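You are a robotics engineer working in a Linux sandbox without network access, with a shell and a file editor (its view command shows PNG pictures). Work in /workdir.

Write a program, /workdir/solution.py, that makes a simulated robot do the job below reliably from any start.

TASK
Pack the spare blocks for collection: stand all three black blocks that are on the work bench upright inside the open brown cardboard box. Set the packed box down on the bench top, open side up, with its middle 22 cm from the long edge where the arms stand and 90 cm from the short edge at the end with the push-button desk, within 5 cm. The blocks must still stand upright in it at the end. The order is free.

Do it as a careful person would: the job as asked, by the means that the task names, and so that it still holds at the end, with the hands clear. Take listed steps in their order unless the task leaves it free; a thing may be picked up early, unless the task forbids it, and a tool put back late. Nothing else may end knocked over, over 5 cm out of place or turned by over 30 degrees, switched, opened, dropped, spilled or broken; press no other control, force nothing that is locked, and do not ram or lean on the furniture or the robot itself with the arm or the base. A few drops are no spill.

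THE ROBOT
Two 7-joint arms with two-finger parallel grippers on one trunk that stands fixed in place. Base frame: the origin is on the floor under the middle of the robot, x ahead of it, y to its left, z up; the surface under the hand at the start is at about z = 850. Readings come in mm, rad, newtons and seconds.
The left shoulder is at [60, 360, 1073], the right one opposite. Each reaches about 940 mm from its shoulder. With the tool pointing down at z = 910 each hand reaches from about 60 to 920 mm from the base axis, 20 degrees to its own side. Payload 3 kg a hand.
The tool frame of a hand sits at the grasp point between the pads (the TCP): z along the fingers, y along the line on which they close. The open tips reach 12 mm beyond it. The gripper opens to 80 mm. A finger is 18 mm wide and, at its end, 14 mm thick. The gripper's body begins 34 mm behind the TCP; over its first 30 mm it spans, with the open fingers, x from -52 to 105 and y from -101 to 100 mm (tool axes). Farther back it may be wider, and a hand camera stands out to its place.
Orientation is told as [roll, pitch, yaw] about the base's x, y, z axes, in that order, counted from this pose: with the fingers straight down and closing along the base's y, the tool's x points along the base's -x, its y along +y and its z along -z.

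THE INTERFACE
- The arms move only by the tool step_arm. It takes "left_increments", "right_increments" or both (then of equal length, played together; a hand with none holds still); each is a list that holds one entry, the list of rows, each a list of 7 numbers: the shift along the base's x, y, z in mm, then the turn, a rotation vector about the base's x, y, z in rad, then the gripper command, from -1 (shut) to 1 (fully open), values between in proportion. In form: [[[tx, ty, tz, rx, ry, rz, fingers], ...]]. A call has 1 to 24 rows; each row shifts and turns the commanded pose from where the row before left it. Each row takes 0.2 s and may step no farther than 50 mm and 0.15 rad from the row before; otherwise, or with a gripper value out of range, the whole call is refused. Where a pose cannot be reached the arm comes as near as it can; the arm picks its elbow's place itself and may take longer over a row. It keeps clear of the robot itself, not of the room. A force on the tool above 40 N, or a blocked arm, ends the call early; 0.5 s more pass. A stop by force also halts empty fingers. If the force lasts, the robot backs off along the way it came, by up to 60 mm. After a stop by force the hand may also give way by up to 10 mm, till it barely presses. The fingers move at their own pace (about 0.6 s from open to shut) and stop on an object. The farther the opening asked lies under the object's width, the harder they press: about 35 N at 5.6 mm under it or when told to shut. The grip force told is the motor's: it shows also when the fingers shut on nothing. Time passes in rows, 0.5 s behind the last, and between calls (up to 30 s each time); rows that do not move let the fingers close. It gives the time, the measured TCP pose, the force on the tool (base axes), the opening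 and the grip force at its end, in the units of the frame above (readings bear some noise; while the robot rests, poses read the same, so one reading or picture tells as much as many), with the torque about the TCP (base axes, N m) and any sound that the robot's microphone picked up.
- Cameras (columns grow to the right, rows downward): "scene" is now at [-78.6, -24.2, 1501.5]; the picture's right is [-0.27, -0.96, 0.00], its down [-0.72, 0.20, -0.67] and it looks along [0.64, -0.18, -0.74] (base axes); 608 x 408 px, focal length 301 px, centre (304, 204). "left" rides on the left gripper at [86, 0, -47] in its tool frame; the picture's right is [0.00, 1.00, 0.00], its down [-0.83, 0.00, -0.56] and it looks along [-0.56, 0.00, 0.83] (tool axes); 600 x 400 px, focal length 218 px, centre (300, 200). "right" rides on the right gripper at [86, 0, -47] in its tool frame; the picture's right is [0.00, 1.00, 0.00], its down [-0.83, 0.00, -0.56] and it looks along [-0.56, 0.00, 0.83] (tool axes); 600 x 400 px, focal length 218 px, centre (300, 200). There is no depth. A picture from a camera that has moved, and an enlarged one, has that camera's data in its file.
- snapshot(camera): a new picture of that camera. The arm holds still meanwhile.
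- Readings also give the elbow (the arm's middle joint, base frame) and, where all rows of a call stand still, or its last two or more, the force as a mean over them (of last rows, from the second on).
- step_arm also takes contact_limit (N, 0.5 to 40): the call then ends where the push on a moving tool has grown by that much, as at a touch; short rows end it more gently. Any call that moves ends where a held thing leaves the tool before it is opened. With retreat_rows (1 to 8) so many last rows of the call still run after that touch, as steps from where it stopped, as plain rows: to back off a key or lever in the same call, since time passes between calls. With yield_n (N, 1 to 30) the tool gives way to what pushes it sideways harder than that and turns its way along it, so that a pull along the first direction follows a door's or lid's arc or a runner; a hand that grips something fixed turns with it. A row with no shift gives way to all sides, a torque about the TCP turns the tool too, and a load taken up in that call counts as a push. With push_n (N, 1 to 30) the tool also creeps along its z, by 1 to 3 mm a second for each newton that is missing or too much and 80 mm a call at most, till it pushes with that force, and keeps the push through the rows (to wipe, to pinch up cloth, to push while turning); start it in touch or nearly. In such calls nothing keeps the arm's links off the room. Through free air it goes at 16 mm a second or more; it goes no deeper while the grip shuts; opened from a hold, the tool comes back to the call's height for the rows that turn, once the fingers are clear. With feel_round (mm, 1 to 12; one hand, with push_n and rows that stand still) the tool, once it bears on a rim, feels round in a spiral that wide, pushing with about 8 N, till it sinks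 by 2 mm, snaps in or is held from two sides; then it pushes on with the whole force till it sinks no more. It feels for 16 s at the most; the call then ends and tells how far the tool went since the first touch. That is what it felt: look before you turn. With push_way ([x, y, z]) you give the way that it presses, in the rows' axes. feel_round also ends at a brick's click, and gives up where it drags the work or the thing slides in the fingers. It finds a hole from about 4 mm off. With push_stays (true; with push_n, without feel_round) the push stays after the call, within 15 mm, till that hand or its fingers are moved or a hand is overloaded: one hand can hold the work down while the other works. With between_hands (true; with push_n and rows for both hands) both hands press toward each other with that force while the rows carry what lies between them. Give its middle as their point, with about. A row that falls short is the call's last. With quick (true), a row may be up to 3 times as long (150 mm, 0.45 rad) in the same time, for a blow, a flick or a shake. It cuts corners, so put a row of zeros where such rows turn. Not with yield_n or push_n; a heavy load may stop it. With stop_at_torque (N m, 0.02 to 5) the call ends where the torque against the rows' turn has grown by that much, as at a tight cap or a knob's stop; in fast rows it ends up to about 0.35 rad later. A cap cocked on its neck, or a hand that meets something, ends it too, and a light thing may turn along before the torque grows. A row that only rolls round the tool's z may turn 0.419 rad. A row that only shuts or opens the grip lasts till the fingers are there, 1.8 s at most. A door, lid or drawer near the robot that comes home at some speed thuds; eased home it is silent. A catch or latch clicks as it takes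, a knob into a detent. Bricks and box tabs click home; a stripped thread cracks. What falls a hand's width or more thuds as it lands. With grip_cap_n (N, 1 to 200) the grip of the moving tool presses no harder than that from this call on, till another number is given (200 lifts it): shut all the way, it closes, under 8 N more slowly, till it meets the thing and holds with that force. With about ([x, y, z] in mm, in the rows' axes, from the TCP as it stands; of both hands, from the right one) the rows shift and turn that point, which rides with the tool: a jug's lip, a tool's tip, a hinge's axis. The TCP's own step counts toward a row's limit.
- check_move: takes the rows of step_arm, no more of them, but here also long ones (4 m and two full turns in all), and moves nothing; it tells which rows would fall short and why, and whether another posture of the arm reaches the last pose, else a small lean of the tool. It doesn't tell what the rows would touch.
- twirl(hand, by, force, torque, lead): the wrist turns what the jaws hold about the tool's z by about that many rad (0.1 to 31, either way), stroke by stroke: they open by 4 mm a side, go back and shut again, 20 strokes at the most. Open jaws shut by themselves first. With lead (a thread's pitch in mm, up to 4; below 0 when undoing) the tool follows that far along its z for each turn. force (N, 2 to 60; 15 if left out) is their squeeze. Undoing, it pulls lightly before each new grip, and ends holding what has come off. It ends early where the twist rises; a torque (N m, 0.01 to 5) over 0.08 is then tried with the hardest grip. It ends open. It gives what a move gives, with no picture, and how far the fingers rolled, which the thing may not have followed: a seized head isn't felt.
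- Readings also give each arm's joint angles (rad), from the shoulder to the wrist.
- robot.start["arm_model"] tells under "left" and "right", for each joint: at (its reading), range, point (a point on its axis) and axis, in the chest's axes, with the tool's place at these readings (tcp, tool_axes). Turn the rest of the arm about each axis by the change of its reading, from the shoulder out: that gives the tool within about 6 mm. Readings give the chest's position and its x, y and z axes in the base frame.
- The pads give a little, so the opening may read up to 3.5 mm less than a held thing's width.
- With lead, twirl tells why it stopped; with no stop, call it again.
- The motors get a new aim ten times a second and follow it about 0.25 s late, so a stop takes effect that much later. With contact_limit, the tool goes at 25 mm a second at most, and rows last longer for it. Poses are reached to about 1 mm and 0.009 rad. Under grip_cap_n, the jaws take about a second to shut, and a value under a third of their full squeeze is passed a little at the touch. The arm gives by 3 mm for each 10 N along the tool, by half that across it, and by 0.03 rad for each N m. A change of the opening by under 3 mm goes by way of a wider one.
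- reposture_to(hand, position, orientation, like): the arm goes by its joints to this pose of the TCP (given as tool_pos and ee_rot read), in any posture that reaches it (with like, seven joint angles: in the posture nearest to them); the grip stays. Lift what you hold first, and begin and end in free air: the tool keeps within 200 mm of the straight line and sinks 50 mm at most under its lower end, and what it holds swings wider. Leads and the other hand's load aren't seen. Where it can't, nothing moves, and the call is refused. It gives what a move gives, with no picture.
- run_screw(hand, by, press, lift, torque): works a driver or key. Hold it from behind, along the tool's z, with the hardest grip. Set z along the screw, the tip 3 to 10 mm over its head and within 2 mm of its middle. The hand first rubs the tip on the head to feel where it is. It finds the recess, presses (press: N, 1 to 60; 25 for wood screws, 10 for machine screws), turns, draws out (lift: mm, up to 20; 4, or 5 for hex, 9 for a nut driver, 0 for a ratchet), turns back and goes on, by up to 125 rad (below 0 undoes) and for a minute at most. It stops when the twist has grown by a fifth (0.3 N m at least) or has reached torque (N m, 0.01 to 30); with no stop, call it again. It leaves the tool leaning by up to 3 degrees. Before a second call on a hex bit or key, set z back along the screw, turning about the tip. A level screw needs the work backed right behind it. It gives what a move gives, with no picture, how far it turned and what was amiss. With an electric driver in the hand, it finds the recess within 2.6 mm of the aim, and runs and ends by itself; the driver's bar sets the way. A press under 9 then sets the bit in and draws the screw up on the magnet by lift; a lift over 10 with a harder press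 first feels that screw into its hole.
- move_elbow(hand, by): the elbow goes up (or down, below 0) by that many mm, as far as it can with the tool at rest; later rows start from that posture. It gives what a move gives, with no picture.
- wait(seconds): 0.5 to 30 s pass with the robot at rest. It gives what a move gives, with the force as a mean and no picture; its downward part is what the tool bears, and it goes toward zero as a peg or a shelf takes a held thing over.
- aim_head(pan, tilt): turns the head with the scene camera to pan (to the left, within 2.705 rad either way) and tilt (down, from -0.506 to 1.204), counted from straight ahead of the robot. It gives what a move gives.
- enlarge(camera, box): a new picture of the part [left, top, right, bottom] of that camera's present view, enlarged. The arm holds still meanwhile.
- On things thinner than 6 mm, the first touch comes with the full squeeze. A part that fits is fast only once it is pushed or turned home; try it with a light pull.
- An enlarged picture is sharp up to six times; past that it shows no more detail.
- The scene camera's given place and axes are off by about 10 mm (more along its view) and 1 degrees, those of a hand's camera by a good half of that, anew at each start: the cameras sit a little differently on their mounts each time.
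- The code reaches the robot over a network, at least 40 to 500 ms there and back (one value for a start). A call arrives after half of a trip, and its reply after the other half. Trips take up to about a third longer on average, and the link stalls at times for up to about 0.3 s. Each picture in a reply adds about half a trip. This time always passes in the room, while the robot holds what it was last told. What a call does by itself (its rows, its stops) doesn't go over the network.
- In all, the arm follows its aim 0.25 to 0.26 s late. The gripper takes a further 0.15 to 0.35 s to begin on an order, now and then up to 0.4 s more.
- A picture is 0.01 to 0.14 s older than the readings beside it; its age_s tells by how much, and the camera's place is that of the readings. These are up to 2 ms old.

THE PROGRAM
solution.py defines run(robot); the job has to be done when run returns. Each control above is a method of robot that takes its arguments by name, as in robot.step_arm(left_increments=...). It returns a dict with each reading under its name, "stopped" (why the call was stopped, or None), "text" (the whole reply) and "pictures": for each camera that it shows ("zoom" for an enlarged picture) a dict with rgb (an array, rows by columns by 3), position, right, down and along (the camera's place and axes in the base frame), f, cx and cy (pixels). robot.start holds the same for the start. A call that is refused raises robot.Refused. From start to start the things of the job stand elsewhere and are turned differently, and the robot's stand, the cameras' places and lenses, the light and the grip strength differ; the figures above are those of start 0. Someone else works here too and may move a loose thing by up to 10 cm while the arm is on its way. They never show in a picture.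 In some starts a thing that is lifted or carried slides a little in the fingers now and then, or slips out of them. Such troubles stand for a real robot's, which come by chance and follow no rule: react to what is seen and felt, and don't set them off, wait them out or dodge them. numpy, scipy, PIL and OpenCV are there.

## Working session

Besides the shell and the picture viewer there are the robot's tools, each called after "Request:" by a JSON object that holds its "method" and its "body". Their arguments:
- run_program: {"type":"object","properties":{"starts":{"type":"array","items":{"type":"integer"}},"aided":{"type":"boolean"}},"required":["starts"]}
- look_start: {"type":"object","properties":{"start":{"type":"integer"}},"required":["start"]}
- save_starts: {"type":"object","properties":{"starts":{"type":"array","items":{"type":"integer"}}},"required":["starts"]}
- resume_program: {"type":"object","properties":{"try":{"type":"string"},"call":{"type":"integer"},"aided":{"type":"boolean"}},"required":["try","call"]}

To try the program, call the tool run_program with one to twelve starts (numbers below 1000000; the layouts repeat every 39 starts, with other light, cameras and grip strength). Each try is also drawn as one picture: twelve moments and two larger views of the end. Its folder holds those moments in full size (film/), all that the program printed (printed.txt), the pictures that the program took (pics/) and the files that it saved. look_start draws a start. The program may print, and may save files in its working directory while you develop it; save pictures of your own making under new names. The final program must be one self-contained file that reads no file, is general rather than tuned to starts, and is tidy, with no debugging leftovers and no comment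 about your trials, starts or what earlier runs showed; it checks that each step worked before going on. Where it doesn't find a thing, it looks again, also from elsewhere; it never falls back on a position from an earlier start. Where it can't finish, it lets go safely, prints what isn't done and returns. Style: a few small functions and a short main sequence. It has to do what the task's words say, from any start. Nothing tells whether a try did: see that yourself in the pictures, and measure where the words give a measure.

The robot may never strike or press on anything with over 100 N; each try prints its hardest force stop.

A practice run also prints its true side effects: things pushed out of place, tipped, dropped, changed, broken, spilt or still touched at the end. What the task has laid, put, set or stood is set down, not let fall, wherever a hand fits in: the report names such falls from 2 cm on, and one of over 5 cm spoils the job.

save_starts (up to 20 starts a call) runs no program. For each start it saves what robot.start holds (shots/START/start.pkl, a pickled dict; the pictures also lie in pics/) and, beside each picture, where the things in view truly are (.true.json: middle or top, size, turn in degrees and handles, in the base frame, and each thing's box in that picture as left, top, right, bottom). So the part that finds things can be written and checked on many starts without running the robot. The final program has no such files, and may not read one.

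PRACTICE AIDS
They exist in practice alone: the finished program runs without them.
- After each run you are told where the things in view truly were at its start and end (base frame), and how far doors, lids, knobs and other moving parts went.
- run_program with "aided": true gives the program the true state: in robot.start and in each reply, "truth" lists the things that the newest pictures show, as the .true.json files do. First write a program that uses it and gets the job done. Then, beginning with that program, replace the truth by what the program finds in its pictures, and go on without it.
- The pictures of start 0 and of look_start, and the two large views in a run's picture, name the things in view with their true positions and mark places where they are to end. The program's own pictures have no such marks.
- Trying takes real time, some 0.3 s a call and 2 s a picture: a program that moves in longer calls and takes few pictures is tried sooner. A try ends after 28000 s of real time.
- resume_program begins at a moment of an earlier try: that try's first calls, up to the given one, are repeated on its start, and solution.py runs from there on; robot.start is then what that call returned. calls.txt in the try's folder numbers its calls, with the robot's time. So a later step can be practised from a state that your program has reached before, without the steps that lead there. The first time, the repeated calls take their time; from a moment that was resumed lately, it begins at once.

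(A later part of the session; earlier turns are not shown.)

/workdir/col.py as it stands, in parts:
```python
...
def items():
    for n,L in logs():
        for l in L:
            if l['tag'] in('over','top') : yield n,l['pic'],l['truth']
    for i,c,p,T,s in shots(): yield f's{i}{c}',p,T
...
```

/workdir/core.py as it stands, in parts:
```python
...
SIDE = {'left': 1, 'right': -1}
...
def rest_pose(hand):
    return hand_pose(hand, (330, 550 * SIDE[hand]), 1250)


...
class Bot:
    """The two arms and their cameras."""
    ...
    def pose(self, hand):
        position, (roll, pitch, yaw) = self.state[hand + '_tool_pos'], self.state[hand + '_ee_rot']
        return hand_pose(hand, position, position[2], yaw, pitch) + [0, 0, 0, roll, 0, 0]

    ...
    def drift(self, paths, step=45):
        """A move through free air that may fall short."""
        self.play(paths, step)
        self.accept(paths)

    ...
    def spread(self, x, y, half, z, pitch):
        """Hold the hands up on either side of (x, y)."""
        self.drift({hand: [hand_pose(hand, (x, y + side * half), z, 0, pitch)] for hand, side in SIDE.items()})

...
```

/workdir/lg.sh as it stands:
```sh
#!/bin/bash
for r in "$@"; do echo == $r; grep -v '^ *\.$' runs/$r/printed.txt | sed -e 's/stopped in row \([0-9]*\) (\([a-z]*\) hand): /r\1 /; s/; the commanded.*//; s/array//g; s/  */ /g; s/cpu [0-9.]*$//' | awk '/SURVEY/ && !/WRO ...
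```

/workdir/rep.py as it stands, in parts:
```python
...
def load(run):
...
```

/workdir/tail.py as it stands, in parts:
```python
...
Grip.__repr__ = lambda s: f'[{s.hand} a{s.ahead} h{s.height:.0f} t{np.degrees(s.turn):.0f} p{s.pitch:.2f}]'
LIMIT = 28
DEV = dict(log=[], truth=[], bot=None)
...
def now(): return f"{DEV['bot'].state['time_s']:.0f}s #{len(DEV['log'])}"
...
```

View /workdir/runs/037_start32/film.png

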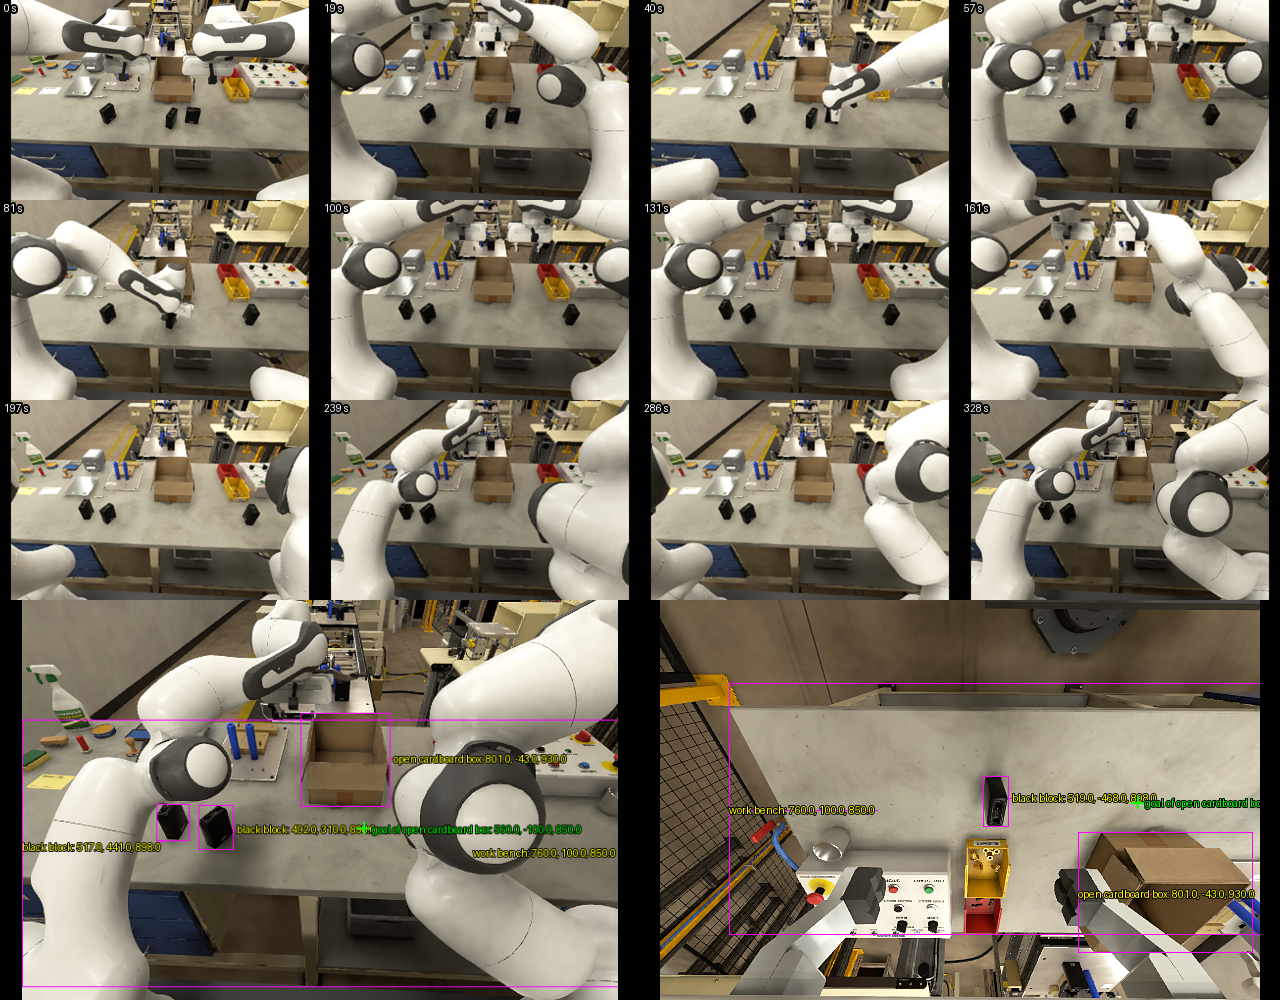

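```bash
cd /workdir; ls runs/037_start32; sed -n '1,110p' runs/037_start32/calls.txt | cut -c1-200
```

```text
calls.txt
film
film.png
pics
printed.txt
solution.py
1 2.8 s step_arm
2 2.8 s snapshot
3 2.9 s snapshot
4 4.7 s step_arm
5 4.7 s snapshot
6 4.8 s snapshot
7 6.4 s step_arm
8 6.5 s snapshot
9 6.6 s snapshot
10 8.2 s step_arm
11 8.2 s snapshot
12 8.3 s snapshot
13 13.9 s step_arm
14 14.0 s snapshot
15 14.1 s snapshot
16 17.2 s step_arm
17 17.3 s snapshot
18 17.4 s snapshot
19 19.3 s step_arm
20 19.3 s snapshot
21 25.9 s check_move
22 26.2 s check_move
23 29.4 s step_arm
24 30.5 s step_arm
25 30.6 s snapshot
26 34.2 s step_arm
27 34.3 s snapshot
28 35.6 s step_arm
29 38.5 s step_arm
30 40.2 s step_arm
31 43.5 s step_arm
32 45.3 s step_arm
33 46.8 s step_arm
34 48.3 s step_arm
35 49.9 s step_arm
36 51.2 s step_arm
37 53.8 s step_arm
38 53.9 s snapshot
39 54.0 s snapshot
40 56.8 s step_arm
41 56.8 s snapshot
42 56.9 s snapshot
43 58.8 s step_arm
44 58.9 s snapshot
45 66.8 s check_move
46 70.5 s step_arm
47 71.7 s step_arm
48 71.8 s snapshot
49 75.5 s step_arm
50 75.5 s snapshot
51 76.7 s step_arm
52 79.7 s step_arm
53 81.3 s step_arm
54 85.4 s step_arm
55 87.2 s step_arm
56 89.1 s step_arm
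57 90.3 s step_arm
58 91.8 s step_arm
59 93.4 s step_arm
60 94.8 s step_arm
61 97.3 s step_arm
62 97.4 s snapshot
63 97.5 s snapshot
64 100.4 s step_arm
65 100.4 s snapshot
66 100.5 s snapshot
67 102.5 s step_arm
68 102.6 s snapshot
69 109.2 s step_arm
70 112.7 s step_arm
71 112.7 s snapshot
72 112.8 s snapshot
73 115.6 s step_arm
74 115.6 s snapshot
75 115.7 s snapshot
76 117.7 s step_arm
77 117.7 s snapshot
78 124.5 s step_arm
79 127.9 s step_arm
80 127.9 s snapshot
81 128.0 s snapshot
82 131.1 s step_arm
83 131.1 s snapshot
84 131.2 s snapshot
85 133.2 s step_arm
86 133.3 s snapshot
87 140.4 s step_arm
88 140.4 s snapshot
89 140.5 s snapshot
90 146.3 s step_arm
91 146.3 s snapshot
92 146.4 s snapshot
93 152.6 s step_arm
94 155.9 s step_arm
95 156.0 s snapshot
96 156.1 s snapshot
97 159.1 s step_arm
98 159.1 s snapshot
99 159.2 s snapshot
100 161.2 s step_arm
101 161.2 s snapshot
102 168.3 s step_arm
103 168.4 s snapshot
104 168.6 s snapshot
105 174.3 s step_arm
106 174.3 s snapshot
107 174.4 s snapshot
108 181.5 s step_arm
109 184.8 s step_arm
110 184.9 s snapshot
```

```bash
cd /workdir; cp solution.py final_v1.py; cat >> tail.py <<'E'
_move2, _play2 = Bot.move, Bot.play
DEV['joints'] = []
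def play(self, paths, step=45, **o):
    try: return _play2(self, paths, step, **o)
    finally:
        s = self.state
        DEV['joints'].append(dict(t=s['time_s'], tag=DEV.get('tag'), **{h: (self.pose(h), np.array(s[h + '_joint angles']), np.array(s[h + '_elbow'])) for h in SIDE}))
Bot.play = play
def move(self, paths, step=45):
    try: _move2(self, paths, step)
    except Slip: raise
    except Setback:
        print(now(), '  SHORT', {h: (np.round(p[-1], 2).tolist(), np.round(self.pose(h), 2).tolist(), self.state[h + '_joint angles'], self.state[h + '_elbow']) for h, p in paths.items()}, repr(self.state['text'][:500])); raise
Bot.move = move
_run2 = run
def run(robot):
    try: _run2(robot)
    finally: pickle.dump(dict(joints=DEV['joints'], model=robot.start.get('arm_model')), open('joints.pkl', 'wb'))
E
sed -i 's/^LIMIT = 28/LIMIT = 7/' tail.py; cat core.py tail.py > solution.py; sed -i 's/^LIMIT = 7/LIMIT = 28/' tail.py; python - <<'E'
import pickle,numpy as np
s=pickle.load(open('shots/0/start.pkl','rb'))
print(s.keys())
m=s['arm_model']
for h in m:
    print(h)
    print(m[h])
E
```

```text
dict_keys(['stopped', 'text', 'time_s', 'left_tool_pos', 'left_ee_rot', 'left_force', 'left_ft_torque', 'left_gripper_width', 'left_finger_force', 'left_joint angles', 'left_elbow', 'right_tool_pos', 'right_ee_rot', 'right_force', 'right_ft_torque', 'right_gripper_width', 'right_finger_force', 'right_joint angles', 'right_elbow', 'chest position', 'chest axes', 'head pan, tilt', 'pictures', 'arm_model'])
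left
{'at': [0.24766, -0.24504, 0.12479, 2.25968, 0.03334, 1.12539, 0.3543], 'range': [[-2.86234, 2.86234], [-1.72788, 1.72788], [-2.86234, 2.86234], [0.10472, 3.03687], [-2.86234, 2.86234], [-0.57596, 3.12414], [-3.64774, 2.07694]], 'point': [[60.0, 360.0, 0.0], [60.0, 360.0, 0.0], [-14.3, 378.8, 306.6], [60.2, 349.4, 326.4], [417.5, 214.2, 235.4], [417.5, 214.2, 235.4], [500.1, 183.7, 128.4]], 'axis': [[0.0, 0.0, -1.0], [0.2451, 0.9695, 0.0], [0.2351, -0.0595, -0.9701], [0.3603, 0.9324, 0.0302], [-0.8463, 0.3131, 0.4309], [0.347, 0.9379, 0.0001], [0.0001, -0.0001, 1.0]], 'slides': [False, False, False, False, False, False, False], 'tcp': [500.0, 183.7, 28.4], 'tool_axes': [[-1.0, 0.0, 0.0001], [0.0, 1.0, 0.0001], [-0.0001, 0.0001, -1.0]]}
right
{'at': [0.16808, -0.07383, 0.0836, 1.88967, 0.00628, 1.32558, 0.24993], 'range': [[-2.86234, 2.86234], [-1.72788, 1.72788], [-2.86234, 2.86234], [0.10472, 3.03687], [-2.86234, 2.86234], [-0.57596, 3.12414], [-3.64774, 2.07694]], 'point': [[60.0, -360.0, 0.0], [60.0, -360.0, 0.0], [37.0, -363.9, 315.1], [116.7, -343.4, 321.2], [496.9, -245.8, 308.0], [496.9, -245.8, 308.0], [582.2, -224.0, 201.0]], 'axis': [[0.0, 0.0, 1.0], [-0.1673, 0.9859, 0.0], [-0.0728, -0.0124, 0.9973], [-0.2488, 0.9685, -0.0062], [0.9399, 0.2399, -0.2428], [-0.2473, 0.9689, 0.0], [0.0, 0.0, -1.0]], 'slides': [False, False, False, False, False, False, False], 'tcp': [582.2, -224.0, 101.0], 'tool_axes': [[-1.0, 0.0, 0.0], [0.0, 1.0, 0.0], [0.0, 0.0, -1.0]]}
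```

Request:
{"method": "run_program", "body": {"starts": [32], "aided": true}}

```text
start 32: the program ran to its end; ended at 216 s after 123 calls; force stops 0; side effects: none; picture: runs/038_start32/film.png
truly, at the start (base frame, mm): black block middle [492.0, 310.0, 898.0], turned 152.0 degrees; black block middle [474.0, -37.0, 898.0], turned -28.0 degrees; black block middle [499.0, -150.0, 898.0], turned 83.0 degrees; open cardboard box middle [801.0, -43.0, 930.0], turned 180.0 degrees; work bench top [760.0, 100.0, 850.0], turned -90.0 degrees; plug gauge middle [676.0, 431.0, 856.0], turned -78.0 degrees; pivot bush middle [702.0, -442.0, 863.0], turned -90.0 degrees
truly, at the end (base frame, mm): black block middle [492.0, 310.0, 898.0], turned 152.0 degrees; black block middle [518.0, 442.0, 898.0], turned -1.0 degrees; black block middle [521.0, -469.0, 898.0], turned -1.0 degrees; open cardboard box middle [801.0, -43.0, 930.0], turned 180.0 degrees; work bench top [760.0, 100.0, 850.0], turned -90.0 degrees; plug gauge middle [676.0, 431.0, 856.0], turned -78.0 degrees
truly, parts that move: parts scale tare button slides from 0 (shut) to 2 (open) mm: -0 at the start, -0 to -0 on the way, -0 at the end; line start button slides from 0 (shut) to 4 (open) mm: -0 at the start, -0 to -0 on the way, -0 at the end; stop button slides from 0 (shut) to 4 (open) mm: -0 at the start, -0 to -0 on the way, -0 at the end; near belt button slides from 0 (shut) to 4 (open) mm: -0 at the start, -0 to -0 on the way, -0 at the end; reset button slides from 0 (shut) to 4 (open) mm: -0 at the start, -0 to -0 on the way, -0 at the end; top bench drawer slides from 0 (shut) to 420 (open) mm: 0 at the start, 0 to 0 on the way, 0 at the end
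                                                                                                                                                                                                                                                                                                                                                                                                                                                                                                                                                                                                                                                                                                                                                                                                                                                                                                                                                                                                                                                                                                                                                                                                                                                                                                                                                                                                                                                                                                                                                                                                                                                                                                                                                                                                                                                                                                                                                                                                                                                                                                                                                                                                                                                                                                                                                                                                                                                                                                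                                                                                                  .
```

```bash
cd /workdir; W=1100 ./lg.sh 038_start32; cat > jt.py <<'E'
import pickle,sys,numpy as np
np.set_printoptions(suppress=True,precision=2,linewidth=220)
J=pickle.load(open(f'runs/{sys.argv[1]}/joints.pkl','rb'))['joints']
for j in J:
    print(f"{j['t']:.0f} {str(j['tag'])[:7]:7s}", ' | '.join(f"{' '.join(f'{v:5.0f}' for v in j[h][0][:3])} {j[h][0][4]:5.2f} {j[h][0][5]:5.2f} q {' '.join(f'{v:5.2f}' for v in j[h][1])} e {' '.join(f'{v:4.0f}' for v in j[h][2])}" for h in ('left','right')))
E
python jt.py 038_start32
```

```text
== 038_start32
8s #8 CAL [([-0.59, -0.48, 0.29], ([-0.8, 2. , -1.8])), ([0.61, -0.1, -0.42], ([-5.4, 4.5, -4.2]))] [ 342. -998.] goal error [2. 2.]
18s #13 SURVEY <box 805 -46 0> [<upright 474 -38 -28>, <upright 493 310 150>, <upright 502 -149 81>] 
18s #13 MOVE <upright 502 -149 81> [right a0 h73 t0 p0.00] -> <upright 522 -468 0> lifts [20] lane 180 
58s #20 SURVEY <box 804 -46 0> [<upright 521 -471 -4>, <upright 474 -38 -26>, <upright 492 310 149>] 
58s #20 MOVE <upright 474 -38 -26> [left a0 h73 t0 p0.00] -> <upright 522 442 0> lifts [124] lane 180 
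102s #27 SURVEY <box 804 -46 0> [<upright 521 -471 -4>, <upright 492 311 149>, <upright 521 442 5>] 
102s #27 BOX <box 804 -46 0> <box 560 -98 90>
109s #27 SHORT {'left': ([803.82, 71.23, 1080.0, 0.0, 0.0, 0.0], [773.6, 109.1, 1104.4, 0.0, 0.04, 0.0], [0.187, 1.025, 0.572, 0.435, -0.473, 1.782, 0.428], [351.2, 260.2, 1178.6]), 'right': ([330.0, -550.0, 1250.0, 0.0, 0.0, 0.0], [389.1, -460.9, 1240.3, -0.0, 0.04, -0.01], [-0.445, -0.644, 0.108, 2.231, 0.047, 1.587, -0.354], [-47.6, -298.9, 1374.4])} 'time_s: 108.8\nleft_tool_pos: [773.6, 109.1, 1104.4]\nleft_ee_rot: [0.002, 0.044, 0.004]\nleft_force: [0.3, -0.3, 0.4]\nleft_ft_torque: [0.04, 0.0, 0.03]\nleft_gripper_width: 80.1\nleft_finger_force: 0.1\nleft_joint angles: [0.187, 1.025, 0.572, 0.435, -0.473, 1.782, 0.428]\nleft_elbow: [351.2, 260.2, 1178.6]\nleft hand out of reach, approached as far as the arm can: row 12 (row 12: the arm is stretched; short by 9.0 mm and 0.0 rad)\nright_tool_pos: [389.1, -460.9, 1240.3]\nright_ee_rot: [-0.003, 0.038, -0'
Looking again: an arm did not arrive.
109s #27 at [(([ 773.6, 109.1, 1104.4, 0. , 0. , 0. ]), 80.1)] 
118s #32 SURVEY <box 804 -46 0> [<upright 522 -471 -4>, <upright 492 310 148>, <upright 520 442 5>] 
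118s #32 BOX <box 804 -46 0> <box 560 -98 90>
126s #32 SHORT {'left': ([803.24, 70.84, 1080.0, 0.0, 0.0, 0.01], [775.8, 105.6, 1100.7, -0.0, 0.04, 0.01], [0.183, 1.035, 0.604, 0.435, -0.499, 1.77, 0.44], [352.8, 256.7, 1173.9]), 'right': ([330.0, -550.0, 1250.0, 0.0, 0.0, 0.0], [365.3, -495.4, 1243.8, -0.0, 0.03, 0.0], [-0.616, -0.686, 0.14, 2.248, 0.073, 1.595, -0.513], [-46.7, -270.4, 1371.6])} 'time_s: 125.5\nleft_tool_pos: [775.8, 105.6, 1100.7]\nleft_ee_rot: [-0.003, 0.037, 0.009]\nleft_force: [0.4, -0.3, -1.4]\nleft_ft_torque: [-0.04, -0.01, 0.01]\nleft_gripper_width: 80.1\nleft_finger_force: 0.0\nleft_joint angles: [0.183, 1.035, 0.604, 0.435, -0.499, 1.77, 0.44]\nleft_elbow: [352.8, 256.7, 1173.9]\nleft hand out of reach, approached as far as the arm can: row 13 (row 13: the arm is stretched; short by 20.0 mm and 0.017 rad)\nright_tool_pos: [365.3, -495.4, 1243.8]\nright_ee_rot: [-0.002, 0.0'
Looking again: an arm did not arrive.
126s #32 at [(([ 775.8, 105.6, 1100.7, -0. , 0. , 0. ]), 80.1)] 
147s #41 SURVEY <box 804 -46 0> [<upright 492 310 149>, <upright 522 -470 -5>, <upright 520 442 2>] 
147s #41 BOX <box 804 -46 0> <box 560 -98 90>
155s #41 SHORT {'left': ([803.85, 71.01, 1080.0, 0.0, 0.0, 0.0], [776.0, 106.5, 1102.0, 0.0, 0.03, -0.0], [0.209, 0.967, 0.41, 0.522, -0.325, 1.717, 0.41], [349.0, 265.5, 1188.0]), 'right': ([330.0, -550.0, 1250.0, 0.0, 0.0, 0.0], [345.1, -537.9, 1250.6, 0.0, 0.02, 0.0], [-0.962, -0.703, 0.272, 2.222, 0.159, 1.62, -0.749], [-3.7, -226.6, 1366.4])} 'time_s: 154.7\nleft_tool_pos: [776.0, 106.5, 1102.0]\nleft_ee_rot: [0.002, 0.033, -0.002]\nleft_force: [-0.1, -0.6, -0.1]\nleft_ft_torque: [0.02, 0.02, 0.0]\nleft_gripper_width: 80.1\nleft_finger_force: 0.1\nleft_joint angles: [0.209, 0.967, 0.41, 0.522, -0.325, 1.717, 0.41]\nleft_elbow: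 [349.0, 265.5, 1188.0]\nleft hand out of reach, approached as far as the arm can: row 9 (row 9: the arm is stretched; short by 29.0 mm and 0.017 rad)\nright_tool_pos: [345.1, -537.9, 1250.6]\nright_ee_rot: [0.0, 0.023, 0.0'
Looking again: an arm did not arrive.
155s #41 at [(([ 776. , 106.5, 1102. , 0. , 0. , -0. ]), 80.1)] 
178s #50 SURVEY <box 804 -46 0> [<upright 492 310 147>, <upright 521 -471 -4>, <upright 521 442 4>] 
178s #50 BOX <box 804 -46 0> <box 560 -98 90>
185s #50 SHORT {'left': ([803.41, 71.08, 1080.0, 0.0, 0.0, 0.0], [774.5, 107.2, 1102.5, -0.0, 0.04, 0.0], [0.227, 0.99, 0.38, 0.469, -0.3, 1.747, 0.403], [350.4, 258.8, 1182.7]), 'right': ([330.0, -550.0, 1250.0, 0.0, 0.0, 0.0], [345.4, -538.5, 1250.1, 0.0, 0.02, 0.0], [-1.14, -0.74, 0.377, 2.22, 0.243, 1.639, -0.843], [20.5, -204.6, 1358.1])} 'time_s: 185.2\nleft_tool_pos: [774.5, 107.2, 1102.5]\nleft_ee_rot: [-0.002, 0.042, 0.003]\nleft_force: [-0.5, 0.6, -0.3]\nleft_ft_torque: [-0.03, 0.01, 0.02]\nleft_gripper_width: 80.1\nleft_finger_force: 0.0\nleft_joint angles: [0.227, 0.99, 0.38, 0.469, -0.3, 1.747, 0.403]\nleft_elbow: [350.4, 258.8, 1182.7]\nleft hand out of reach, approached as far as the arm can: row 9 (row 9: the arm is stretched; short by 33.0 mm and 0.017 rad)\nright_tool_pos: [345.4, -538.5, 1250.1]\nright_ee_rot: [0.005, 0.017, 0.'
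Looking again: an arm did not arrive.
185s #50 at [(([ 774.5, 107.2, 1102.5, -0. , 0. , 0. ]), 80.1)] 
209s #59 SURVEY <box 804 -46 0> [<upright 493 311 148>, <upright 521 -471 -5>, <upright 521 443 3>] 
209s #59 BOX <box 804 -46 0> <box 560 -98 90>
216s #59 SHORT {'left': ([804.03, 70.91, 1080.0, 0.0, 0.0, 0.0], [774.6, 106.2, 1103.7, -0.0, 0.04, 0.0], [0.234, 1.007, 0.389, 0.436, -0.314, 1.759, 0.4], [355.0, 258.5, 1178.6]), 'right': ([330.0, -550.0, 1250.0, 0.0, 0.0, 0.0], [342.8, -539.2, 1249.4, 0.0, 0.01, 0.0], [-1.312, -0.801, 0.471, 2.222, 0.323, 1.667, -0.946], [49.0, -180.8, 1344.8])} 'time_s: 215.6\nleft_tool_pos: [774.6, 106.2, 1103.7]\nleft_ee_rot: [-0.002, 0.038, 0.0]\nleft_force: [0.3, -0.5, 1.1]\nleft_ft_torque: [0.0, -0.03, -0.01]\nleft_gripper_width: 80.1\nleft_finger_force: 0.1\nleft_joint angles: [0.234, 1.007, 0.389, 0.436, -0.314, 1.759, 0.4]\nleft_elbow: [355.0, 258.5, 1178.6]\nleft hand out of reach, approached as far as the arm can: row 9 (row 9: the arm is stretched; short by 31.0 mm and 0.017 rad)\nright_tool_pos: [342.8, -539.2, 1249.4]\nright_ee_rot: [0.0, 0.013, 0.002'
Looking again: an arm did not arrive.
216s #59 at [(([ 774.6, 106.2, 1103.7, -0. , 0. , 0. ]), 80.1)] 
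216s #59 at [(([ 774.6, 106.2, 1103.7, -0. , 0. , 0. ]), 80.1)] 
Not done: 3 blocks are left to pack and the box is not delivered (practice limit).
216s #59 END 
3 cal       429   520  1250  0.30 -0.01 q  0.03 -0.31 -0.31  1.88 -0.17  1.84 -0.28 e   40  386 1397 |   430  -521  1250  0.30  0.00 q  0.00 -0.30 -0.29  1.88 -0.17  1.84 -0.29 e   45 -382 1396
5 cal       430   560  1109  0.30  0.01 q -0.02 -0.27 -0.38  2.20 -0.21  1.47 -0.32 e   50  388 1398 |   431  -560  1110  0.30 -0.00 q -0.04 -0.26 -0.36  2.20 -0.21  1.47 -0.33 e   52 -388 1398
6 cal       420   661  1180  0.30  0.00 q -0.09 -0.15 -0.49  1.91 -0.23  1.63 -0.55 e   81  401 1395 |   420  -659  1180  0.29  0.00 q -0.11 -0.16 -0.47  1.92 -0.23  1.62 -0.55 e   77 -399 1399
8 cal       400   780  1230  0.30 -0.00 q -0.22  0.10 -0.62  1.54 -0.17  1.72 -0.85 e  144  428 1382 |   400  -780  1230  0.30 -0.01 q -0.24  0.10 -0.60  1.54 -0.17  1.73 -0.85 e  144 -429 1381
13 survey    329   240  1251 -0.01 -0.00 q  0.09 -0.84  0.20  2.32  0.14  1.64  0.24 e -123  360 1344 |   330  -238  1250  0.00  0.00 q  0.08 -0.83  0.21  2.31  0.15  1.65  0.23 e -118 -355 1347
16 survey    661   105  1199  0.21  0.00 q  0.17  0.54  0.33  0.96 -0.08  1.84  0.47 e  284  292 1302 |   661  -197  1199  0.19  0.00 q  0.06  0.37  0.26  1.21 -0.04  1.75  0.30 e  249 -328 1337
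18 survey    660   254  1201  0.20 -0.00 q -0.04  0.33  0.26  1.28 -0.04  1.74  0.21 e  237  345 1348 |   659   -45  1200  0.20  0.00 q  0.33  0.72  0.29  0.65 -0.09  1.96  0.54 e  306 -251 1259
29 take      330   550  1250  0.00 -0.00 q -0.33 -0.72 -0.18  2.25 -0.12  1.60 -0.48 e  -83  327 1364 |   502  -150  1081  0.00  1.42 q  0.11 -0.19  0.32  2.25  0.06  1.08 -1.03 e   74 -332 1396
30 take      330   549  1250  0.00 -0.01 q -0.33 -0.71 -0.18  2.25 -0.12  1.60 -0.48 e  -83  327 1364 |   502  -150  1050  0.00  1.42 q  0.11 -0.15  0.32  2.29  0.05  1.00 -1.02 e   85 -335 1396
34 take      330   550  1250  0.00 -0.01 q -0.33 -0.71 -0.18  2.25 -0.12  1.60 -0.48 e  -83  327 1364 |   500  -150   979  0.01  1.48 q  0.12 -0.05  0.33  2.38  0.02  0.81 -1.05 e  118 -326 1394
35 take      330   550  1250  0.00 -0.01 q -0.33 -0.71 -0.18  2.25 -0.12  1.60 -0.48 e  -83  327 1364 |   500  -149   979  0.01  1.48 q  0.12 -0.05  0.33  2.39  0.02  0.81 -1.05 e  117 -328 1392
38 take      330   550  1250  0.00 -0.01 q -0.33 -0.71 -0.18  2.25 -0.12  1.60 -0.48 e  -83  327 1364 |   500  -149   924  0.01  1.49 q  0.12  0.06  0.33  2.42 -0.04  0.67 -1.01 e  153 -322 1385
43 transfe   330   550  1250  0.00 -0.01 q -0.33 -0.71 -0.18  2.25 -0.12  1.60 -0.48 e  -83  327 1364 |   522  -469   944  0.00 -0.00 q -0.23 -0.02  0.00  2.46 -0.00  0.70 -0.23 e  135 -376 1389
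45 transfe   330   550  1250  0.00 -0.01 q -0.33 -0.71 -0.18  2.25 -0.12  1.60 -0.48 e  -83  327 1364 |   522  -469   924  0.00  0.00 q -0.23  0.02  0.00  2.47  0.00  0.65 -0.23 e  146 -383 1384
48 transfe   330   550  1250  0.00 -0.01 q -0.33 -0.71 -0.18  2.25 -0.12  1.60 -0.48 e  -83  327 1364 |   522  -469   960  0.00  0.00 q -0.23 -0.05  0.00  2.45  0.00  0.75 -0.23 e  124 -376 1390
49 transfe   330   550  1250  0.00 -0.01 q -0.33 -0.71 -0.18  2.25 -0.12  1.60 -0.48 e  -83  327 1364 |   522  -470  1079  0.00 -0.00 q -0.23 -0.22 -0.01  2.29 -0.00  1.07 -0.23 e   71 -366 1398
53 survey    330   239  1250  0.00 -0.00 q -0.17 -0.88  0.35  2.30  0.27  1.69  0.08 e -128  300 1335 |   329  -240  1250  0.00 -0.00 q -0.02 -0.85  0.26  2.31  0.20  1.66  0.17 e -124 -337 1344
56 survey    660   104  1199  0.20  0.00 q  0.01  0.58  0.63  0.97 -0.23  1.85  0.54 e  289  308 1300 |   662  -197  1201  0.21 -0.00 q -0.03  0.41  0.39  1.18 -0.08  1.78  0.33 e  256 -336 1334
58 survey    659   255  1200  0.20  0.00 q -0.33  0.37  0.63  1.28 -0.16  1.75  0.28 e  240  370 1344 |   660   -45  1200  0.20  0.00 q  0.27  0.72  0.41  0.69 -0.16  1.94  0.56 e  306 -260 1262
69 take      473   -40  1081  0.00 -0.46 q -0.06  0.12  0.86  1.95 -0.10  1.12  0.38 e  151  303 1380 |   331  -551  1250  0.00 -0.00 q -0.33 -0.71 -0.19  2.25 -0.12  1.60 -0.47 e  -82 -330 1364
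70 take      473   -40  1051  0.00 -0.46 q -0.05  0.15  0.85  2.00 -0.13  1.05  0.40 e  162  303 1376 |   331  -551  1250  0.00 -0.00 q -0.33 -0.71 -0.19  2.25 -0.12  1.60 -0.47 e  -82 -330 1364
74 take      474   -39   978  0.00 -0.44 q -0.05  0.28  0.85  2.07 -0.27  0.91  0.51 e  204  307 1362 |   330  -551  1250  0.00 -0.00 q -0.33 -0.71 -0.19  2.25 -0.12  1.60 -0.47 e  -82 -330 1364
75 take      477   -40   978  0.00 -0.46 q -0.05  0.29  0.85  2.06 -0.28  0.91  0.50 e  202  305 1361 |   330  -551  1250  0.00 -0.00 q -0.33 -0.71 -0.19  2.25 -0.12  1.60 -0.47 e  -82 -330 1364
78 take      476   -40   923  0.00 -0.46 q  0.02  0.39  0.78  2.09 -0.39  0.81  0.57 e  233  301 1347 |   330  -551  1250  0.00 -0.00 q -0.33 -0.71 -0.19  2.25 -0.12  1.60 -0.47 e  -82 -330 1364
84 transfe   521   443  1047  0.00 -0.01 q -0.51 -0.22  0.32  2.37  0.07  0.99 -0.24 e   78  340 1400 |   331  -550  1250  0.00  0.00 q -0.33 -0.71 -0.19  2.25 -0.12  1.60 -0.47 e  -82 -330 1364
86 transfe   522   441   948  0.00 -0.01 q -0.50 -0.05  0.33  2.48  0.02  0.71 -0.19 e  127  368 1393 |   331  -551  1250  0.00 -0.00 q -0.33 -0.71 -0.19  2.25 -0.12  1.60 -0.47 e  -82 -330 1364
88 transfe   521   441   923  0.00 -0.01 q -0.50  0.01  0.33  2.49 -0.01  0.64 -0.17 e  144  377 1389 |   331  -551  1250  0.00 -0.00 q -0.33 -0.71 -0.19  2.25 -0.12  1.60 -0.47 e  -82 -330 1364
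91 transfe   521   441   957  0.00 -0.01 q -0.49 -0.07  0.32  2.47  0.03  0.74 -0.20 e  122  365 1392 |   330  -551  1250  0.00 -0.00 q -0.33 -0.71 -0.19  2.25 -0.12  1.60 -0.47 e  -82 -330 1364
92 transfe   521   441  1079  0.00 -0.01 q -0.47 -0.25  0.28  2.32  0.07  1.07 -0.24 e   68  338 1397 |   330  -551  1250  0.00 -0.00 q -0.33 -0.71 -0.19  2.25 -0.12  1.60 -0.47 e  -82 -330 1364
96 survey    331   240  1250  0.00  0.00 q -0.26 -0.91  0.39  2.30  0.30  1.70  0.03 e -126  278 1329 |   330  -241  1249  0.00 -0.00 q -0.17 -0.88  0.34  2.31  0.27  1.69  0.08 e -127 -300 1336
100 survey    660   104  1202  0.20 -0.00 q -0.05  0.60  0.73  0.97 -0.28  1.85  0.56 e  291  315 1297 |   660  -195  1201  0.20  0.01 q -0.14  0.41  0.54  1.20 -0.14  1.77  0.36 e  257 -342 1334
102 survey    659   254  1201  0.20  0.00 q -0.40  0.40  0.74  1.28 -0.20  1.76  0.32 e  246  380 1342 |   660   -46  1201  0.20 -0.00 q  0.23  0.75  0.53  0.65 -0.24  1.97  0.59 e  310 -257 1256
109 carry_b   774   109  1104  0.04  0.00 q  0.19  1.02  0.57  0.43 -0.47  1.78  0.43 e  351  260 1179 |   389  -461  1240  0.04 -0.01 q -0.45 -0.64  0.11  2.23  0.05  1.59 -0.35 e  -48 -299 1374
112 survey    330   241  1249 -0.00  0.00 q -0.28 -0.92  0.40  2.30  0.31  1.71  0.02 e -129  272 1327 |   329  -239  1249 -0.00  0.00 q -0.28 -0.92  0.40  2.30  0.31  1.71  0.01 e -126 -273 1326
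116 survey    661   101  1199  0.21 -0.01 q -0.05  0.63  0.76  0.95 -0.30  1.87  0.57 e  294  317 1295 |   661  -198  1201  0.20 -0.00 q -0.25  0.45  0.70  1.19 -0.20  1.78  0.40 e  261 -360 1330
118 survey    659   252  1200  0.20 -0.00 q -0.43  0.41  0.80  1.28 -0.23  1.76  0.33 e  250  381 1339 |   659   -48  1201  0.20 -0.00 q  0.17  0.77  0.69  0.66 -0.35  1.98  0.62 e  311 -264 1256
126 carry_b   776   106  1101  0.04  0.01 q  0.18  1.03  0.60  0.43 -0.50  1.77  0.44 e  353  257 1174 |   365  -495  1244  0.03  0.00 q -0.62 -0.69  0.14  2.25  0.07  1.59 -0.51 e  -47 -270 1372
129 survey    329   240  1250  0.00  0.00 q -0.28 -0.92  0.40  2.30  0.31  1.71  0.02 e -126  272 1323 |   330  -240  1250  0.00 -0.00 q -0.45 -0.97  0.47  2.29  0.39  1.76 -0.09 e -121 -229 1310
132 survey    661   104  1201  0.19 -0.00 q -0.07  0.61  0.77  0.97 -0.31  1.85  0.57 e  292  320 1298 |   659  -197  1200  0.20 -0.00 q -0.40  0.50  0.94  1.21 -0.31  1.79  0.47 e  265 -374 1326
134 survey    660   254  1200  0.20  0.00 q -0.42  0.41  0.78  1.26 -0.22  1.77  0.33 e  249  381 1342 |   662   -46  1201  0.20  0.00 q  0.16  0.82  0.80  0.60 -0.46  2.01  0.64 e  317 -258 1248
141 survey    401   620  1250  0.20  0.00 q -0.96 -0.31  0.31  1.90 -0.04  1.69 -0.68 e   68  329 1400 |   399  -619  1250  0.20  0.00 q -1.10 -0.33  0.41  1.91 -0.00  1.69 -0.72 e   77 -319 1400
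147 survey    600   331  1250  0.30  0.00 q -0.60  0.24  0.78  1.33 -0.12  1.93  0.16 e  201  387 1366 |   601  -330  1249  0.30 -0.01 q -0.69  0.27  0.90  1.32 -0.15  1.94  0.19 e  207 -397 1362
155 carry_b   776   106  1102  0.03 -0.00 q  0.21  0.97  0.41  0.52 -0.33  1.72  0.41 e  349  266 1188 |   345  -538  1251  0.02  0.00 q -0.96 -0.70  0.27  2.22  0.16  1.62 -0.75 e   -4 -227 1366
158 survey    330   238  1250  0.00  0.01 q -0.08 -0.86  0.30  2.30  0.23  1.67  0.15 e -125  322 1338 |   330  -239  1250 -0.00 -0.00 q -0.75 -1.13  0.57  2.27  0.54  1.88 -0.30 e  -97 -153 1270
161 survey    661   104  1200  0.20 -0.00 q  0.04  0.56  0.55  0.98 -0.18  1.84  0.51 e  284  306 1304 |   659  -196  1200  0.20  0.01 q -2.12 -0.67  1.89  1.18  0.62  1.90 -0.07 e  239 -218 1304
164 survey    659   253  1200  0.20 -0.00 q -0.21  0.35  0.48  1.28 -0.11  1.75  0.25 e  243  361 1345 |   662   -46  1201  0.20 -0.00 q -2.37 -0.90  2.09  0.55  0.86  2.10  0.30 e  307 -223 1238
171 survey    400   621  1250  0.20  0.00 q -0.63 -0.29  0.03  1.90 -0.11  1.70 -0.61 e   52  349 1397 |   401  -619  1250  0.20 -0.00 q -1.44 -0.40  0.67  1.90  0.10  1.70 -0.81 e  102 -291 1389
178 survey    600   329  1249  0.30 -0.00 q -0.34  0.20  0.46  1.33 -0.06  1.93  0.11 e  202  373 1370 |   600  -331  1250  0.30  0.00 q -0.89  0.39  1.22  1.31 -0.28  1.97  0.29 e  213 -425 1354
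185 carry_b   774   107  1102  0.04  0.00 q  0.23  0.99  0.38  0.47 -0.30  1.75  0.40 e  350  259 1183 |   345  -538  1250  0.02  0.00 q -1.14 -0.74  0.38  2.22  0.24  1.64 -0.84 e   20 -205 1358
188 survey    328   241  1251  0.00  0.00 q -0.08 -0.86  0.29  2.31  0.22  1.68  0.14 e -130  322 1337 |   329  -240  1249 -0.00 -0.00 q -0.90 -1.22  0.60  2.25  0.60  1.96 -0.40 e  -76 -116 1245
192 survey    661   103  1199  0.19  0.00 q  0.04  0.56  0.55  0.99 -0.18  1.82  0.52 e  287  306 1304 |   660  -196  1200  0.20  0.00 q -2.10 -0.78  1.73  1.14  0.76  1.97 -0.12 e  250 -200 1288
194 survey    660   252  1200  0.20 -0.00 q -0.20  0.35  0.49  1.27 -0.12  1.76  0.26 e  242  356 1344 |   661   -48  1200  0.20  0.00 q -2.33 -0.92  1.94  0.58  0.97  2.12  0.27 e  301 -217 1242
202 survey    400   620  1250  0.20 -0.00 q -0.64 -0.29  0.03  1.90 -0.10  1.70 -0.61 e   54  353 1401 |   398  -620  1250  0.20  0.00 q -1.64 -0.48  0.80  1.90  0.18  1.71 -0.91 e  126 -266 1380
209 survey    601   330  1249  0.30  0.00 q -0.31  0.20  0.42  1.32 -0.05  1.94  0.11 e  204  367 1368 |   601  -330  1250  0.30  0.00 q -2.09 -0.52  1.73  1.30  0.44  2.02 -0.27 e  216 -253 1343
216 carry_b   775   106  1104  0.04  0.00 q  0.23  1.01  0.39  0.44 -0.31  1.76  0.40 e  355  258 1179 |   343  -539  1249  0.01  0.00 q -1.31 -0.80  0.47  2.22  0.32  1.67 -0.95 e   49 -181 1345
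```

```bash
cd /workdir; cat core.py > solution.py; cat >> solution.py <<'E'


def run(robot):
    bot = Bot(robot)
    def show(tag):
        s = bot.state
        print(tag, s['time_s'], [(bot.pose(h).round(2).tolist(), s[h + '_joint angles'], s[h + '_elbow']) for h in SIDE])
    def cycle():
        bot.spread(660, -46, 150, 1200, 0.2); bot.spread(660, 104, 150, 1200, 0.2)
        bot.drift({h: [rest_pose(h)] for h in SIDE}); bot.spread(330, 0, 240, 1250, 0)
    bot.spread(330, 0, 240, 1250, 0); show('first')
    for k in range(3):
        for n in range((0, 1, 7)[k]):
            cycle(); show('cycle')
        for rep in range(2):
            for h in SIDE:
                try:
                    bot.state = robot.move_elbow(hand=h, by=200); print(repr(bot.state['stopped']), [l for l in bot.state['text'].split('\n') if ':' not in l[:22]])
                except robot.Refused as e: print('refused', e)
            show('elbow')
    for n in range(7): cycle()
    show('cycles')
    for h in SIDE:
        p = bot.aim[h]
        bot.state = robot.reposture_to(hand=h, position=p[:3].tolist(), orientation=p[3:].tolist(), like=robot.start[h + '_joint angles']); print(repr(bot.state['stopped']), [l for l in bot.state['text'].split('\n') if ':' not in l[:22]])
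    show('repost')
    cycle(); show('cycle')
E
```

```text
(no output)
```

Request:
{"method": "run_program", "body": {"starts": [32], "aided": true}}

```text
start 32: the program ran to its end; ended at 197 s after 79 calls; force stops 0; side effects: none; picture: runs/039_start32/film.png
truly, at the start (base frame, mm): black block middle [492.0, 310.0, 898.0], turned 152.0 degrees; black block middle [474.0, -37.0, 898.0], turned -28.0 degrees; black block middle [499.0, -150.0, 898.0], turned 83.0 degrees; open cardboard box middle [801.0, -43.0, 930.0], turned 180.0 degrees; work bench top [760.0, 100.0, 850.0], turned -90.0 degrees; plug gauge middle [676.0, 431.0, 856.0], turned -78.0 degrees; pivot bush middle [702.0, -442.0, 863.0], turned -90.0 degrees
truly, at the end (base frame, mm): black block middle [492.0, 310.0, 898.0], turned 152.0 degrees; black block middle [474.0, -37.0, 898.0], turned -28.0 degrees; black block middle [499.0, -150.0, 898.0], turned 83.0 degrees; open cardboard box middle [801.0, -43.0, 930.0], turned 180.0 degrees; work bench top [760.0, 100.0, 850.0], turned -90.0 degrees
truly, parts that move: parts scale tare button slides from 0 (shut) to 2 (open) mm: -0 at the start, -0 to -0 on the way, -0 at the end
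4.9 [([329.7, 239.3, 1250.0, 0.0, 0.0, 0.0], [-1.065, -1.312, 0.609, 2.229, 0.675, 2.063, -0.524], [-40.6, 84.8, 1218.7]), ([328.5, -239.5, 1250.5, 0.0, -0.0, -0.0], [-0.525, -1.014, 0.503, 2.285, 0.433, 1.785, -0.14], [-121.7, -208.0, 1298.8])]
cycle 75.9 [([330.3, 238.7, 1249.2, 0.0, -0.0, -0.0], [-1.351, -1.499, 0.571, 2.192, 0.78, 2.262, -0.744], [38.6, 47.7, 1161.9]), ([330.0, -239.8, 1250.9, 0.0, 0.0, 0.0], [-0.738, -1.112, 0.569, 2.262, 0.531, 1.874, -0.29], [-96.2, -158.6, 1275.5])]
cycle 86.4 [([328.6, 240.3, 1249.3, 0.0, 0.0, 0.0], [-1.36, -1.501, 0.567, 2.194, 0.775, 2.269, -0.752], [38.9, 46.7, 1161.6]), ([329.8, -241.1, 1248.6, 0.0, 0.0, -0.0], [-0.866, -1.189, 0.595, 2.257, 0.59, 1.939, -0.382], [-79.8, -125.3, 1255.3])]
cycle 97.1 [([330.9, 240.2, 1249.8, 0.0, 0.0, 0.0], [-1.525, -1.592, 0.524, 2.162, 0.815, 2.389, -0.874], [89.4, 41.3, 1137.3]), ([330.5, -239.8, 1250.2, 0.0, -0.0, -0.0], [-0.963, -1.25, 0.604, 2.243, 0.635, 1.995, -0.447], [-59.8, -104.4, 1240.0])]
None ['left hand out of reach, approached as far as the arm can: row 1']
None ['right hand out of reach, approached as far as the arm can: row 1']
elbow 99.9 [([331.1, 240.3, 1249.8, 0.0, 0.0, 0.0], [-1.527, -1.592, 0.524, 2.164, 0.817, 2.389, -0.876], [89.4, 41.3, 1137.3]), ([330.8, -240.1, 1250.0, 0.0, -0.0, -0.0], [0.009, -0.843, 0.244, 2.311, 0.182, 1.653, 0.194], [-122.2, -344.5, 1341.9])]
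None []
None ['right hand out of reach, approached as far as the arm can: row 1']
elbow 103.4 [([331.0, 240.6, 1250.4, 0.0, 0.0, 0.0], [-0.195, -0.885, 0.354, 2.3, 0.272, 1.691, 0.07], [-125.4, 297.5, 1332.8]), ([330.7, -240.3, 1250.1, 0.0, -0.0, -0.0], [0.201, -0.817, 0.131, 2.316, 0.096, 1.634, 0.302], [-111.7, -379.3, 1348.5])]
cycles 179.7 [([330.3, 241.1, 1248.3, 0.0, 0.0, 0.0], [-1.354, -1.497, 0.572, 2.197, 0.777, 2.262, -0.747], [36.6, 47.0, 1164.9]), ([330.3, -239.4, 1250.0, 0.0, 0.0, 0.0], [-0.944, -1.234, 0.604, 2.243, 0.627, 1.986, -0.436], [-64.1, -108.5, 1239.9])]
None []
None []
repost 186.0 [([330.6, 240.9, 1248.4, -0.0, 0.0, 0.01], [0.342, -0.808, 0.042, 2.321, 0.033, 1.628, 0.38], [-104.4, 415.1, 1352.9]), ([330.8, -239.4, 1249.6, 0.0, 0.0, 0.0], [0.346, -0.805, 0.045, 2.314, 0.033, 1.63, 0.379], [-102.8, -414.3, 1352.3])]
cycle 196.9 [([328.5, 238.4, 1249.6, 0.0, 0.0, 0.0], [0.049, -0.838, 0.223, 2.313, 0.168, 1.655, 0.216], [-122.6, 351.5, 1344.4]), ([330.3, -240.7, 1249.5, -0.0, -0.0, 0.0], [0.209, -0.817, 0.126, 2.318, 0.089, 1.635, 0.298], [-111.1, -386.6, 1348.2])]
```

```bash
cd /workdir; cp final_v1.py solution.py; cat runs/039_start32/printed.txt | sed 's/, / /g' | cut -c1-330
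```

```text
first 2.2 [([330.2 239.6 1249.6 0.0 -0.0 -0.0] [0.311 -0.808 0.066 2.316 0.047 1.63 0.36] [-108.3 409.1 1348.8]) ([330.0 -239.7 1249.2 0.0 -0.0 0.0] [0.278 -0.81 0.087 2.318 0.063 1.632 0.34] [-108.8 -401.6 1348.6])]
None ['left hand out of reach approached as far as the arm can: row 1']
None ['right hand out of reach approached as far as the arm can: row 1']
elbow 3.9 [([330.3 239.6 1249.6 0.0 0.0 -0.0] [0.311 -0.806 0.066 2.314 0.047 1.632 0.36] [-108.3 409.1 1348.8]) ([330.5 -239.8 1249.0 0.0 0.0 0.0] [0.276 -0.81 0.086 2.318 0.063 1.632 0.34] [-109.2 -396.2 1349.6])]
None ['left hand out of reach approached as far as the arm can: row 1']
None ['right hand out of reach approached as far as the arm can: row 1']
elbow 5.6 [([330.3 239.6 1249.6 0.0 0.0 -0.0] [0.311 -0.806 0.066 2.314 0.047 1.632 0.36] [-108.3 409.1 1348.8]) ([330.5 -239.8 1249.0 0.0 0.0 0.0] [0.276 -0.81 0.086 2.318 0.063 1.632 0.34] [-109.2 -396.2 1349.6])]
cycle 16.6 [([328.6 240.0 1250.0 0.0 -0.0 -0.0] [0.033 -0.841 0.232 2.313 0.169 1.655 0.202] [-124.2 349.0 1342.7]) ([328.6 -240.1 1250.0 -0.0 -0.0 -0.0] [0.14 -0.829 0.169 2.318 0.12 1.642 0.265] [-117.3 -369.5 1342.5])]
None ['left hand out of reach approached as far as the arm can: row 1']
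None ['right hand out of reach approached as far as the arm can: row 1']
elbow 18.6 [([328.8 240.2 1250.1 0.0 0.0 -0.0] [0.222 -0.817 0.12 2.316 0.086 1.639 0.309] [-113.1 390.2 1348.0]) ([328.6 -240.1 1250.1 -0.0 -0.0 0.0] [0.14 -0.829 0.169 2.318 0.12 1.641 0.265] [-117.3 -369.5 1342.5])]
None ['left hand out of reach approached as far as the arm can: row 1']
None ['right hand out of reach approached as far as the arm can: row 1']
elbow 20.3 [([328.8 240.2 1250.0 0.0 0.0 -0.0] [0.222 -0.817 0.12 2.316 0.086 1.639 0.309] [-113.1 390.2 1348.0]) ([328.6 -240.1 1250.1 -0.0 -0.0 0.0] [0.14 -0.829 0.169 2.318 0.12 1.641 0.265] [-117.3 -369.5 1342.5])]
cycle 31.0 [([329.5 240.6 1249.4 0.0 -0.0 0.0] [-0.059 -0.859 0.283 2.311 0.209 1.665 0.152] [-125.8 326.3 1339.0]) ([329.0 -239.5 1251.3 -0.0 0.0 -0.0] [-0.002 -0.841 0.253 2.304 0.183 1.669 0.187] [-123.3 -337.6 1344.1])]
cycle 43.4 [([330.3 240.1 1249.4 0.0 0.0 -0.0] [-0.372 -0.944 0.442 2.295 0.358 1.733 -0.042] [-121.8 249.2 1319.3]) ([330.4 -239.4 1250.1 0.0 -0.0 0.0] [-0.159 -0.878 0.339 2.304 0.258 1.682 0.093] [-128.2 -302.0 1334.5])]
cycle 54.1 [([330.1 241.1 1249.5 0.0 -0.0 0.0] [-0.749 -1.122 0.572 2.267 0.536 1.876 -0.297] [-96.8 154.7 1270.7]) ([328.4 -240.7 1250.7 -0.01 -0.0 0.0] [-0.318 -0.934 0.415 2.299 0.328 1.719 -0.012] [-127.0 -261.8 1321.1])]
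cycle 64.9 [([329.7 239.3 1250.0 0.0 0.0 0.0] [-1.065 -1.312 0.609 2.229 0.675 2.063 -0.524] [-40.6 84.8 1218.7]) ([328.5 -239.5 1250.5 0.0 -0.0 -0.0] [-0.525 -1.014 0.503 2.285 0.433 1.785 -0.14] [-121.7 -208.0 1298.8])]
cycle 75.9 [([330.3 238.7 1249.2 0.0 -0.0 -0.0] [-1.351 -1.499 0.571 2.192 0.78 2.262 -0.744] [38.6 47.7 1161.9]) ([330.0 -239.8 1250.9 0.0 0.0 0.0] [-0.738 -1.112 0.569 2.262 0.531 1.874 -0.29] [-96.2 -158.6 1275.5])]
cycle 86.4 [([328.6 240.3 1249.3 0.0 0.0 0.0] [-1.36 -1.501 0.567 2.194 0.775 2.269 -0.752] [38.9 46.7 1161.6]) ([329.8 -241.1 1248.6 0.0 0.0 -0.0] [-0.866 -1.189 0.595 2.257 0.59 1.939 -0.382] [-79.8 -125.3 1255.3])]
cycle 97.1 [([330.9 240.2 1249.8 0.0 0.0 0.0] [-1.525 -1.592 0.524 2.162 0.815 2.389 -0.874] [89.4 41.3 1137.3]) ([330.5 -239.8 1250.2 0.0 -0.0 -0.0] [-0.963 -1.25 0.604 2.243 0.635 1.995 -0.447] [-59.8 -104.4 1240.0])]
None ['left hand out of reach approached as far as the arm can: row 1']
None ['right hand out of reach approached as far as the arm can: row 1']
elbow 99.9 [([331.1 240.3 1249.8 0.0 0.0 0.0] [-1.527 -1.592 0.524 2.164 0.817 2.389 -0.876] [89.4 41.3 1137.3]) ([330.8 -240.1 1250.0 0.0 -0.0 -0.0] [0.009 -0.843 0.244 2.311 0.182 1.653 0.194] [-122.2 -344.5 1341.9])]
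None []
None ['right hand out of reach approached as far as the arm can: row 1']
elbow 103.4 [([331.0 240.6 1250.4 0.0 0.0 0.0] [-0.195 -0.885 0.354 2.3 0.272 1.691 0.07] [-125.4 297.5 1332.8]) ([330.7 -240.3 1250.1 0.0 -0.0 -0.0] [0.201 -0.817 0.131 2.316 0.096 1.634 0.302] [-111.7 -379.3 1348.5])]
cycles 179.7 [([330.3 241.1 1248.3 0.0 0.0 0.0] [-1.354 -1.497 0.572 2.197 0.777 2.262 -0.747] [36.6 47.0 1164.9]) ([330.3 -239.4 1250.0 0.0 0.0 0.0] [-0.944 -1.234 0.604 2.243 0.627 1.986 -0.436] [-64.1 -108.5 1239.9])]
None []
None []
repost 186.0 [([330.6 240.9 1248.4 -0.0 0.0 0.01] [0.342 -0.808 0.042 2.321 0.033 1.628 0.38] [-104.4 415.1 1352.9]) ([330.8 -239.4 1249.6 0.0 0.0 0.0] [0.346 -0.805 0.045 2.314 0.033 1.63 0.379] [-102.8 -414.3 1352.3])]
cycle 196.9 [([328.5 238.4 1249.6 0.0 0.0 0.0] [0.049 -0.838 0.223 2.313 0.168 1.655 0.216] [-122.6 351.5 1344.4]) ([330.3 -240.7 1249.5 -0.0 -0.0 0.0] [0.209 -0.817 0.126 2.318 0.089 1.635 0.298] [-111.1 -386.6 1348.2])]
```

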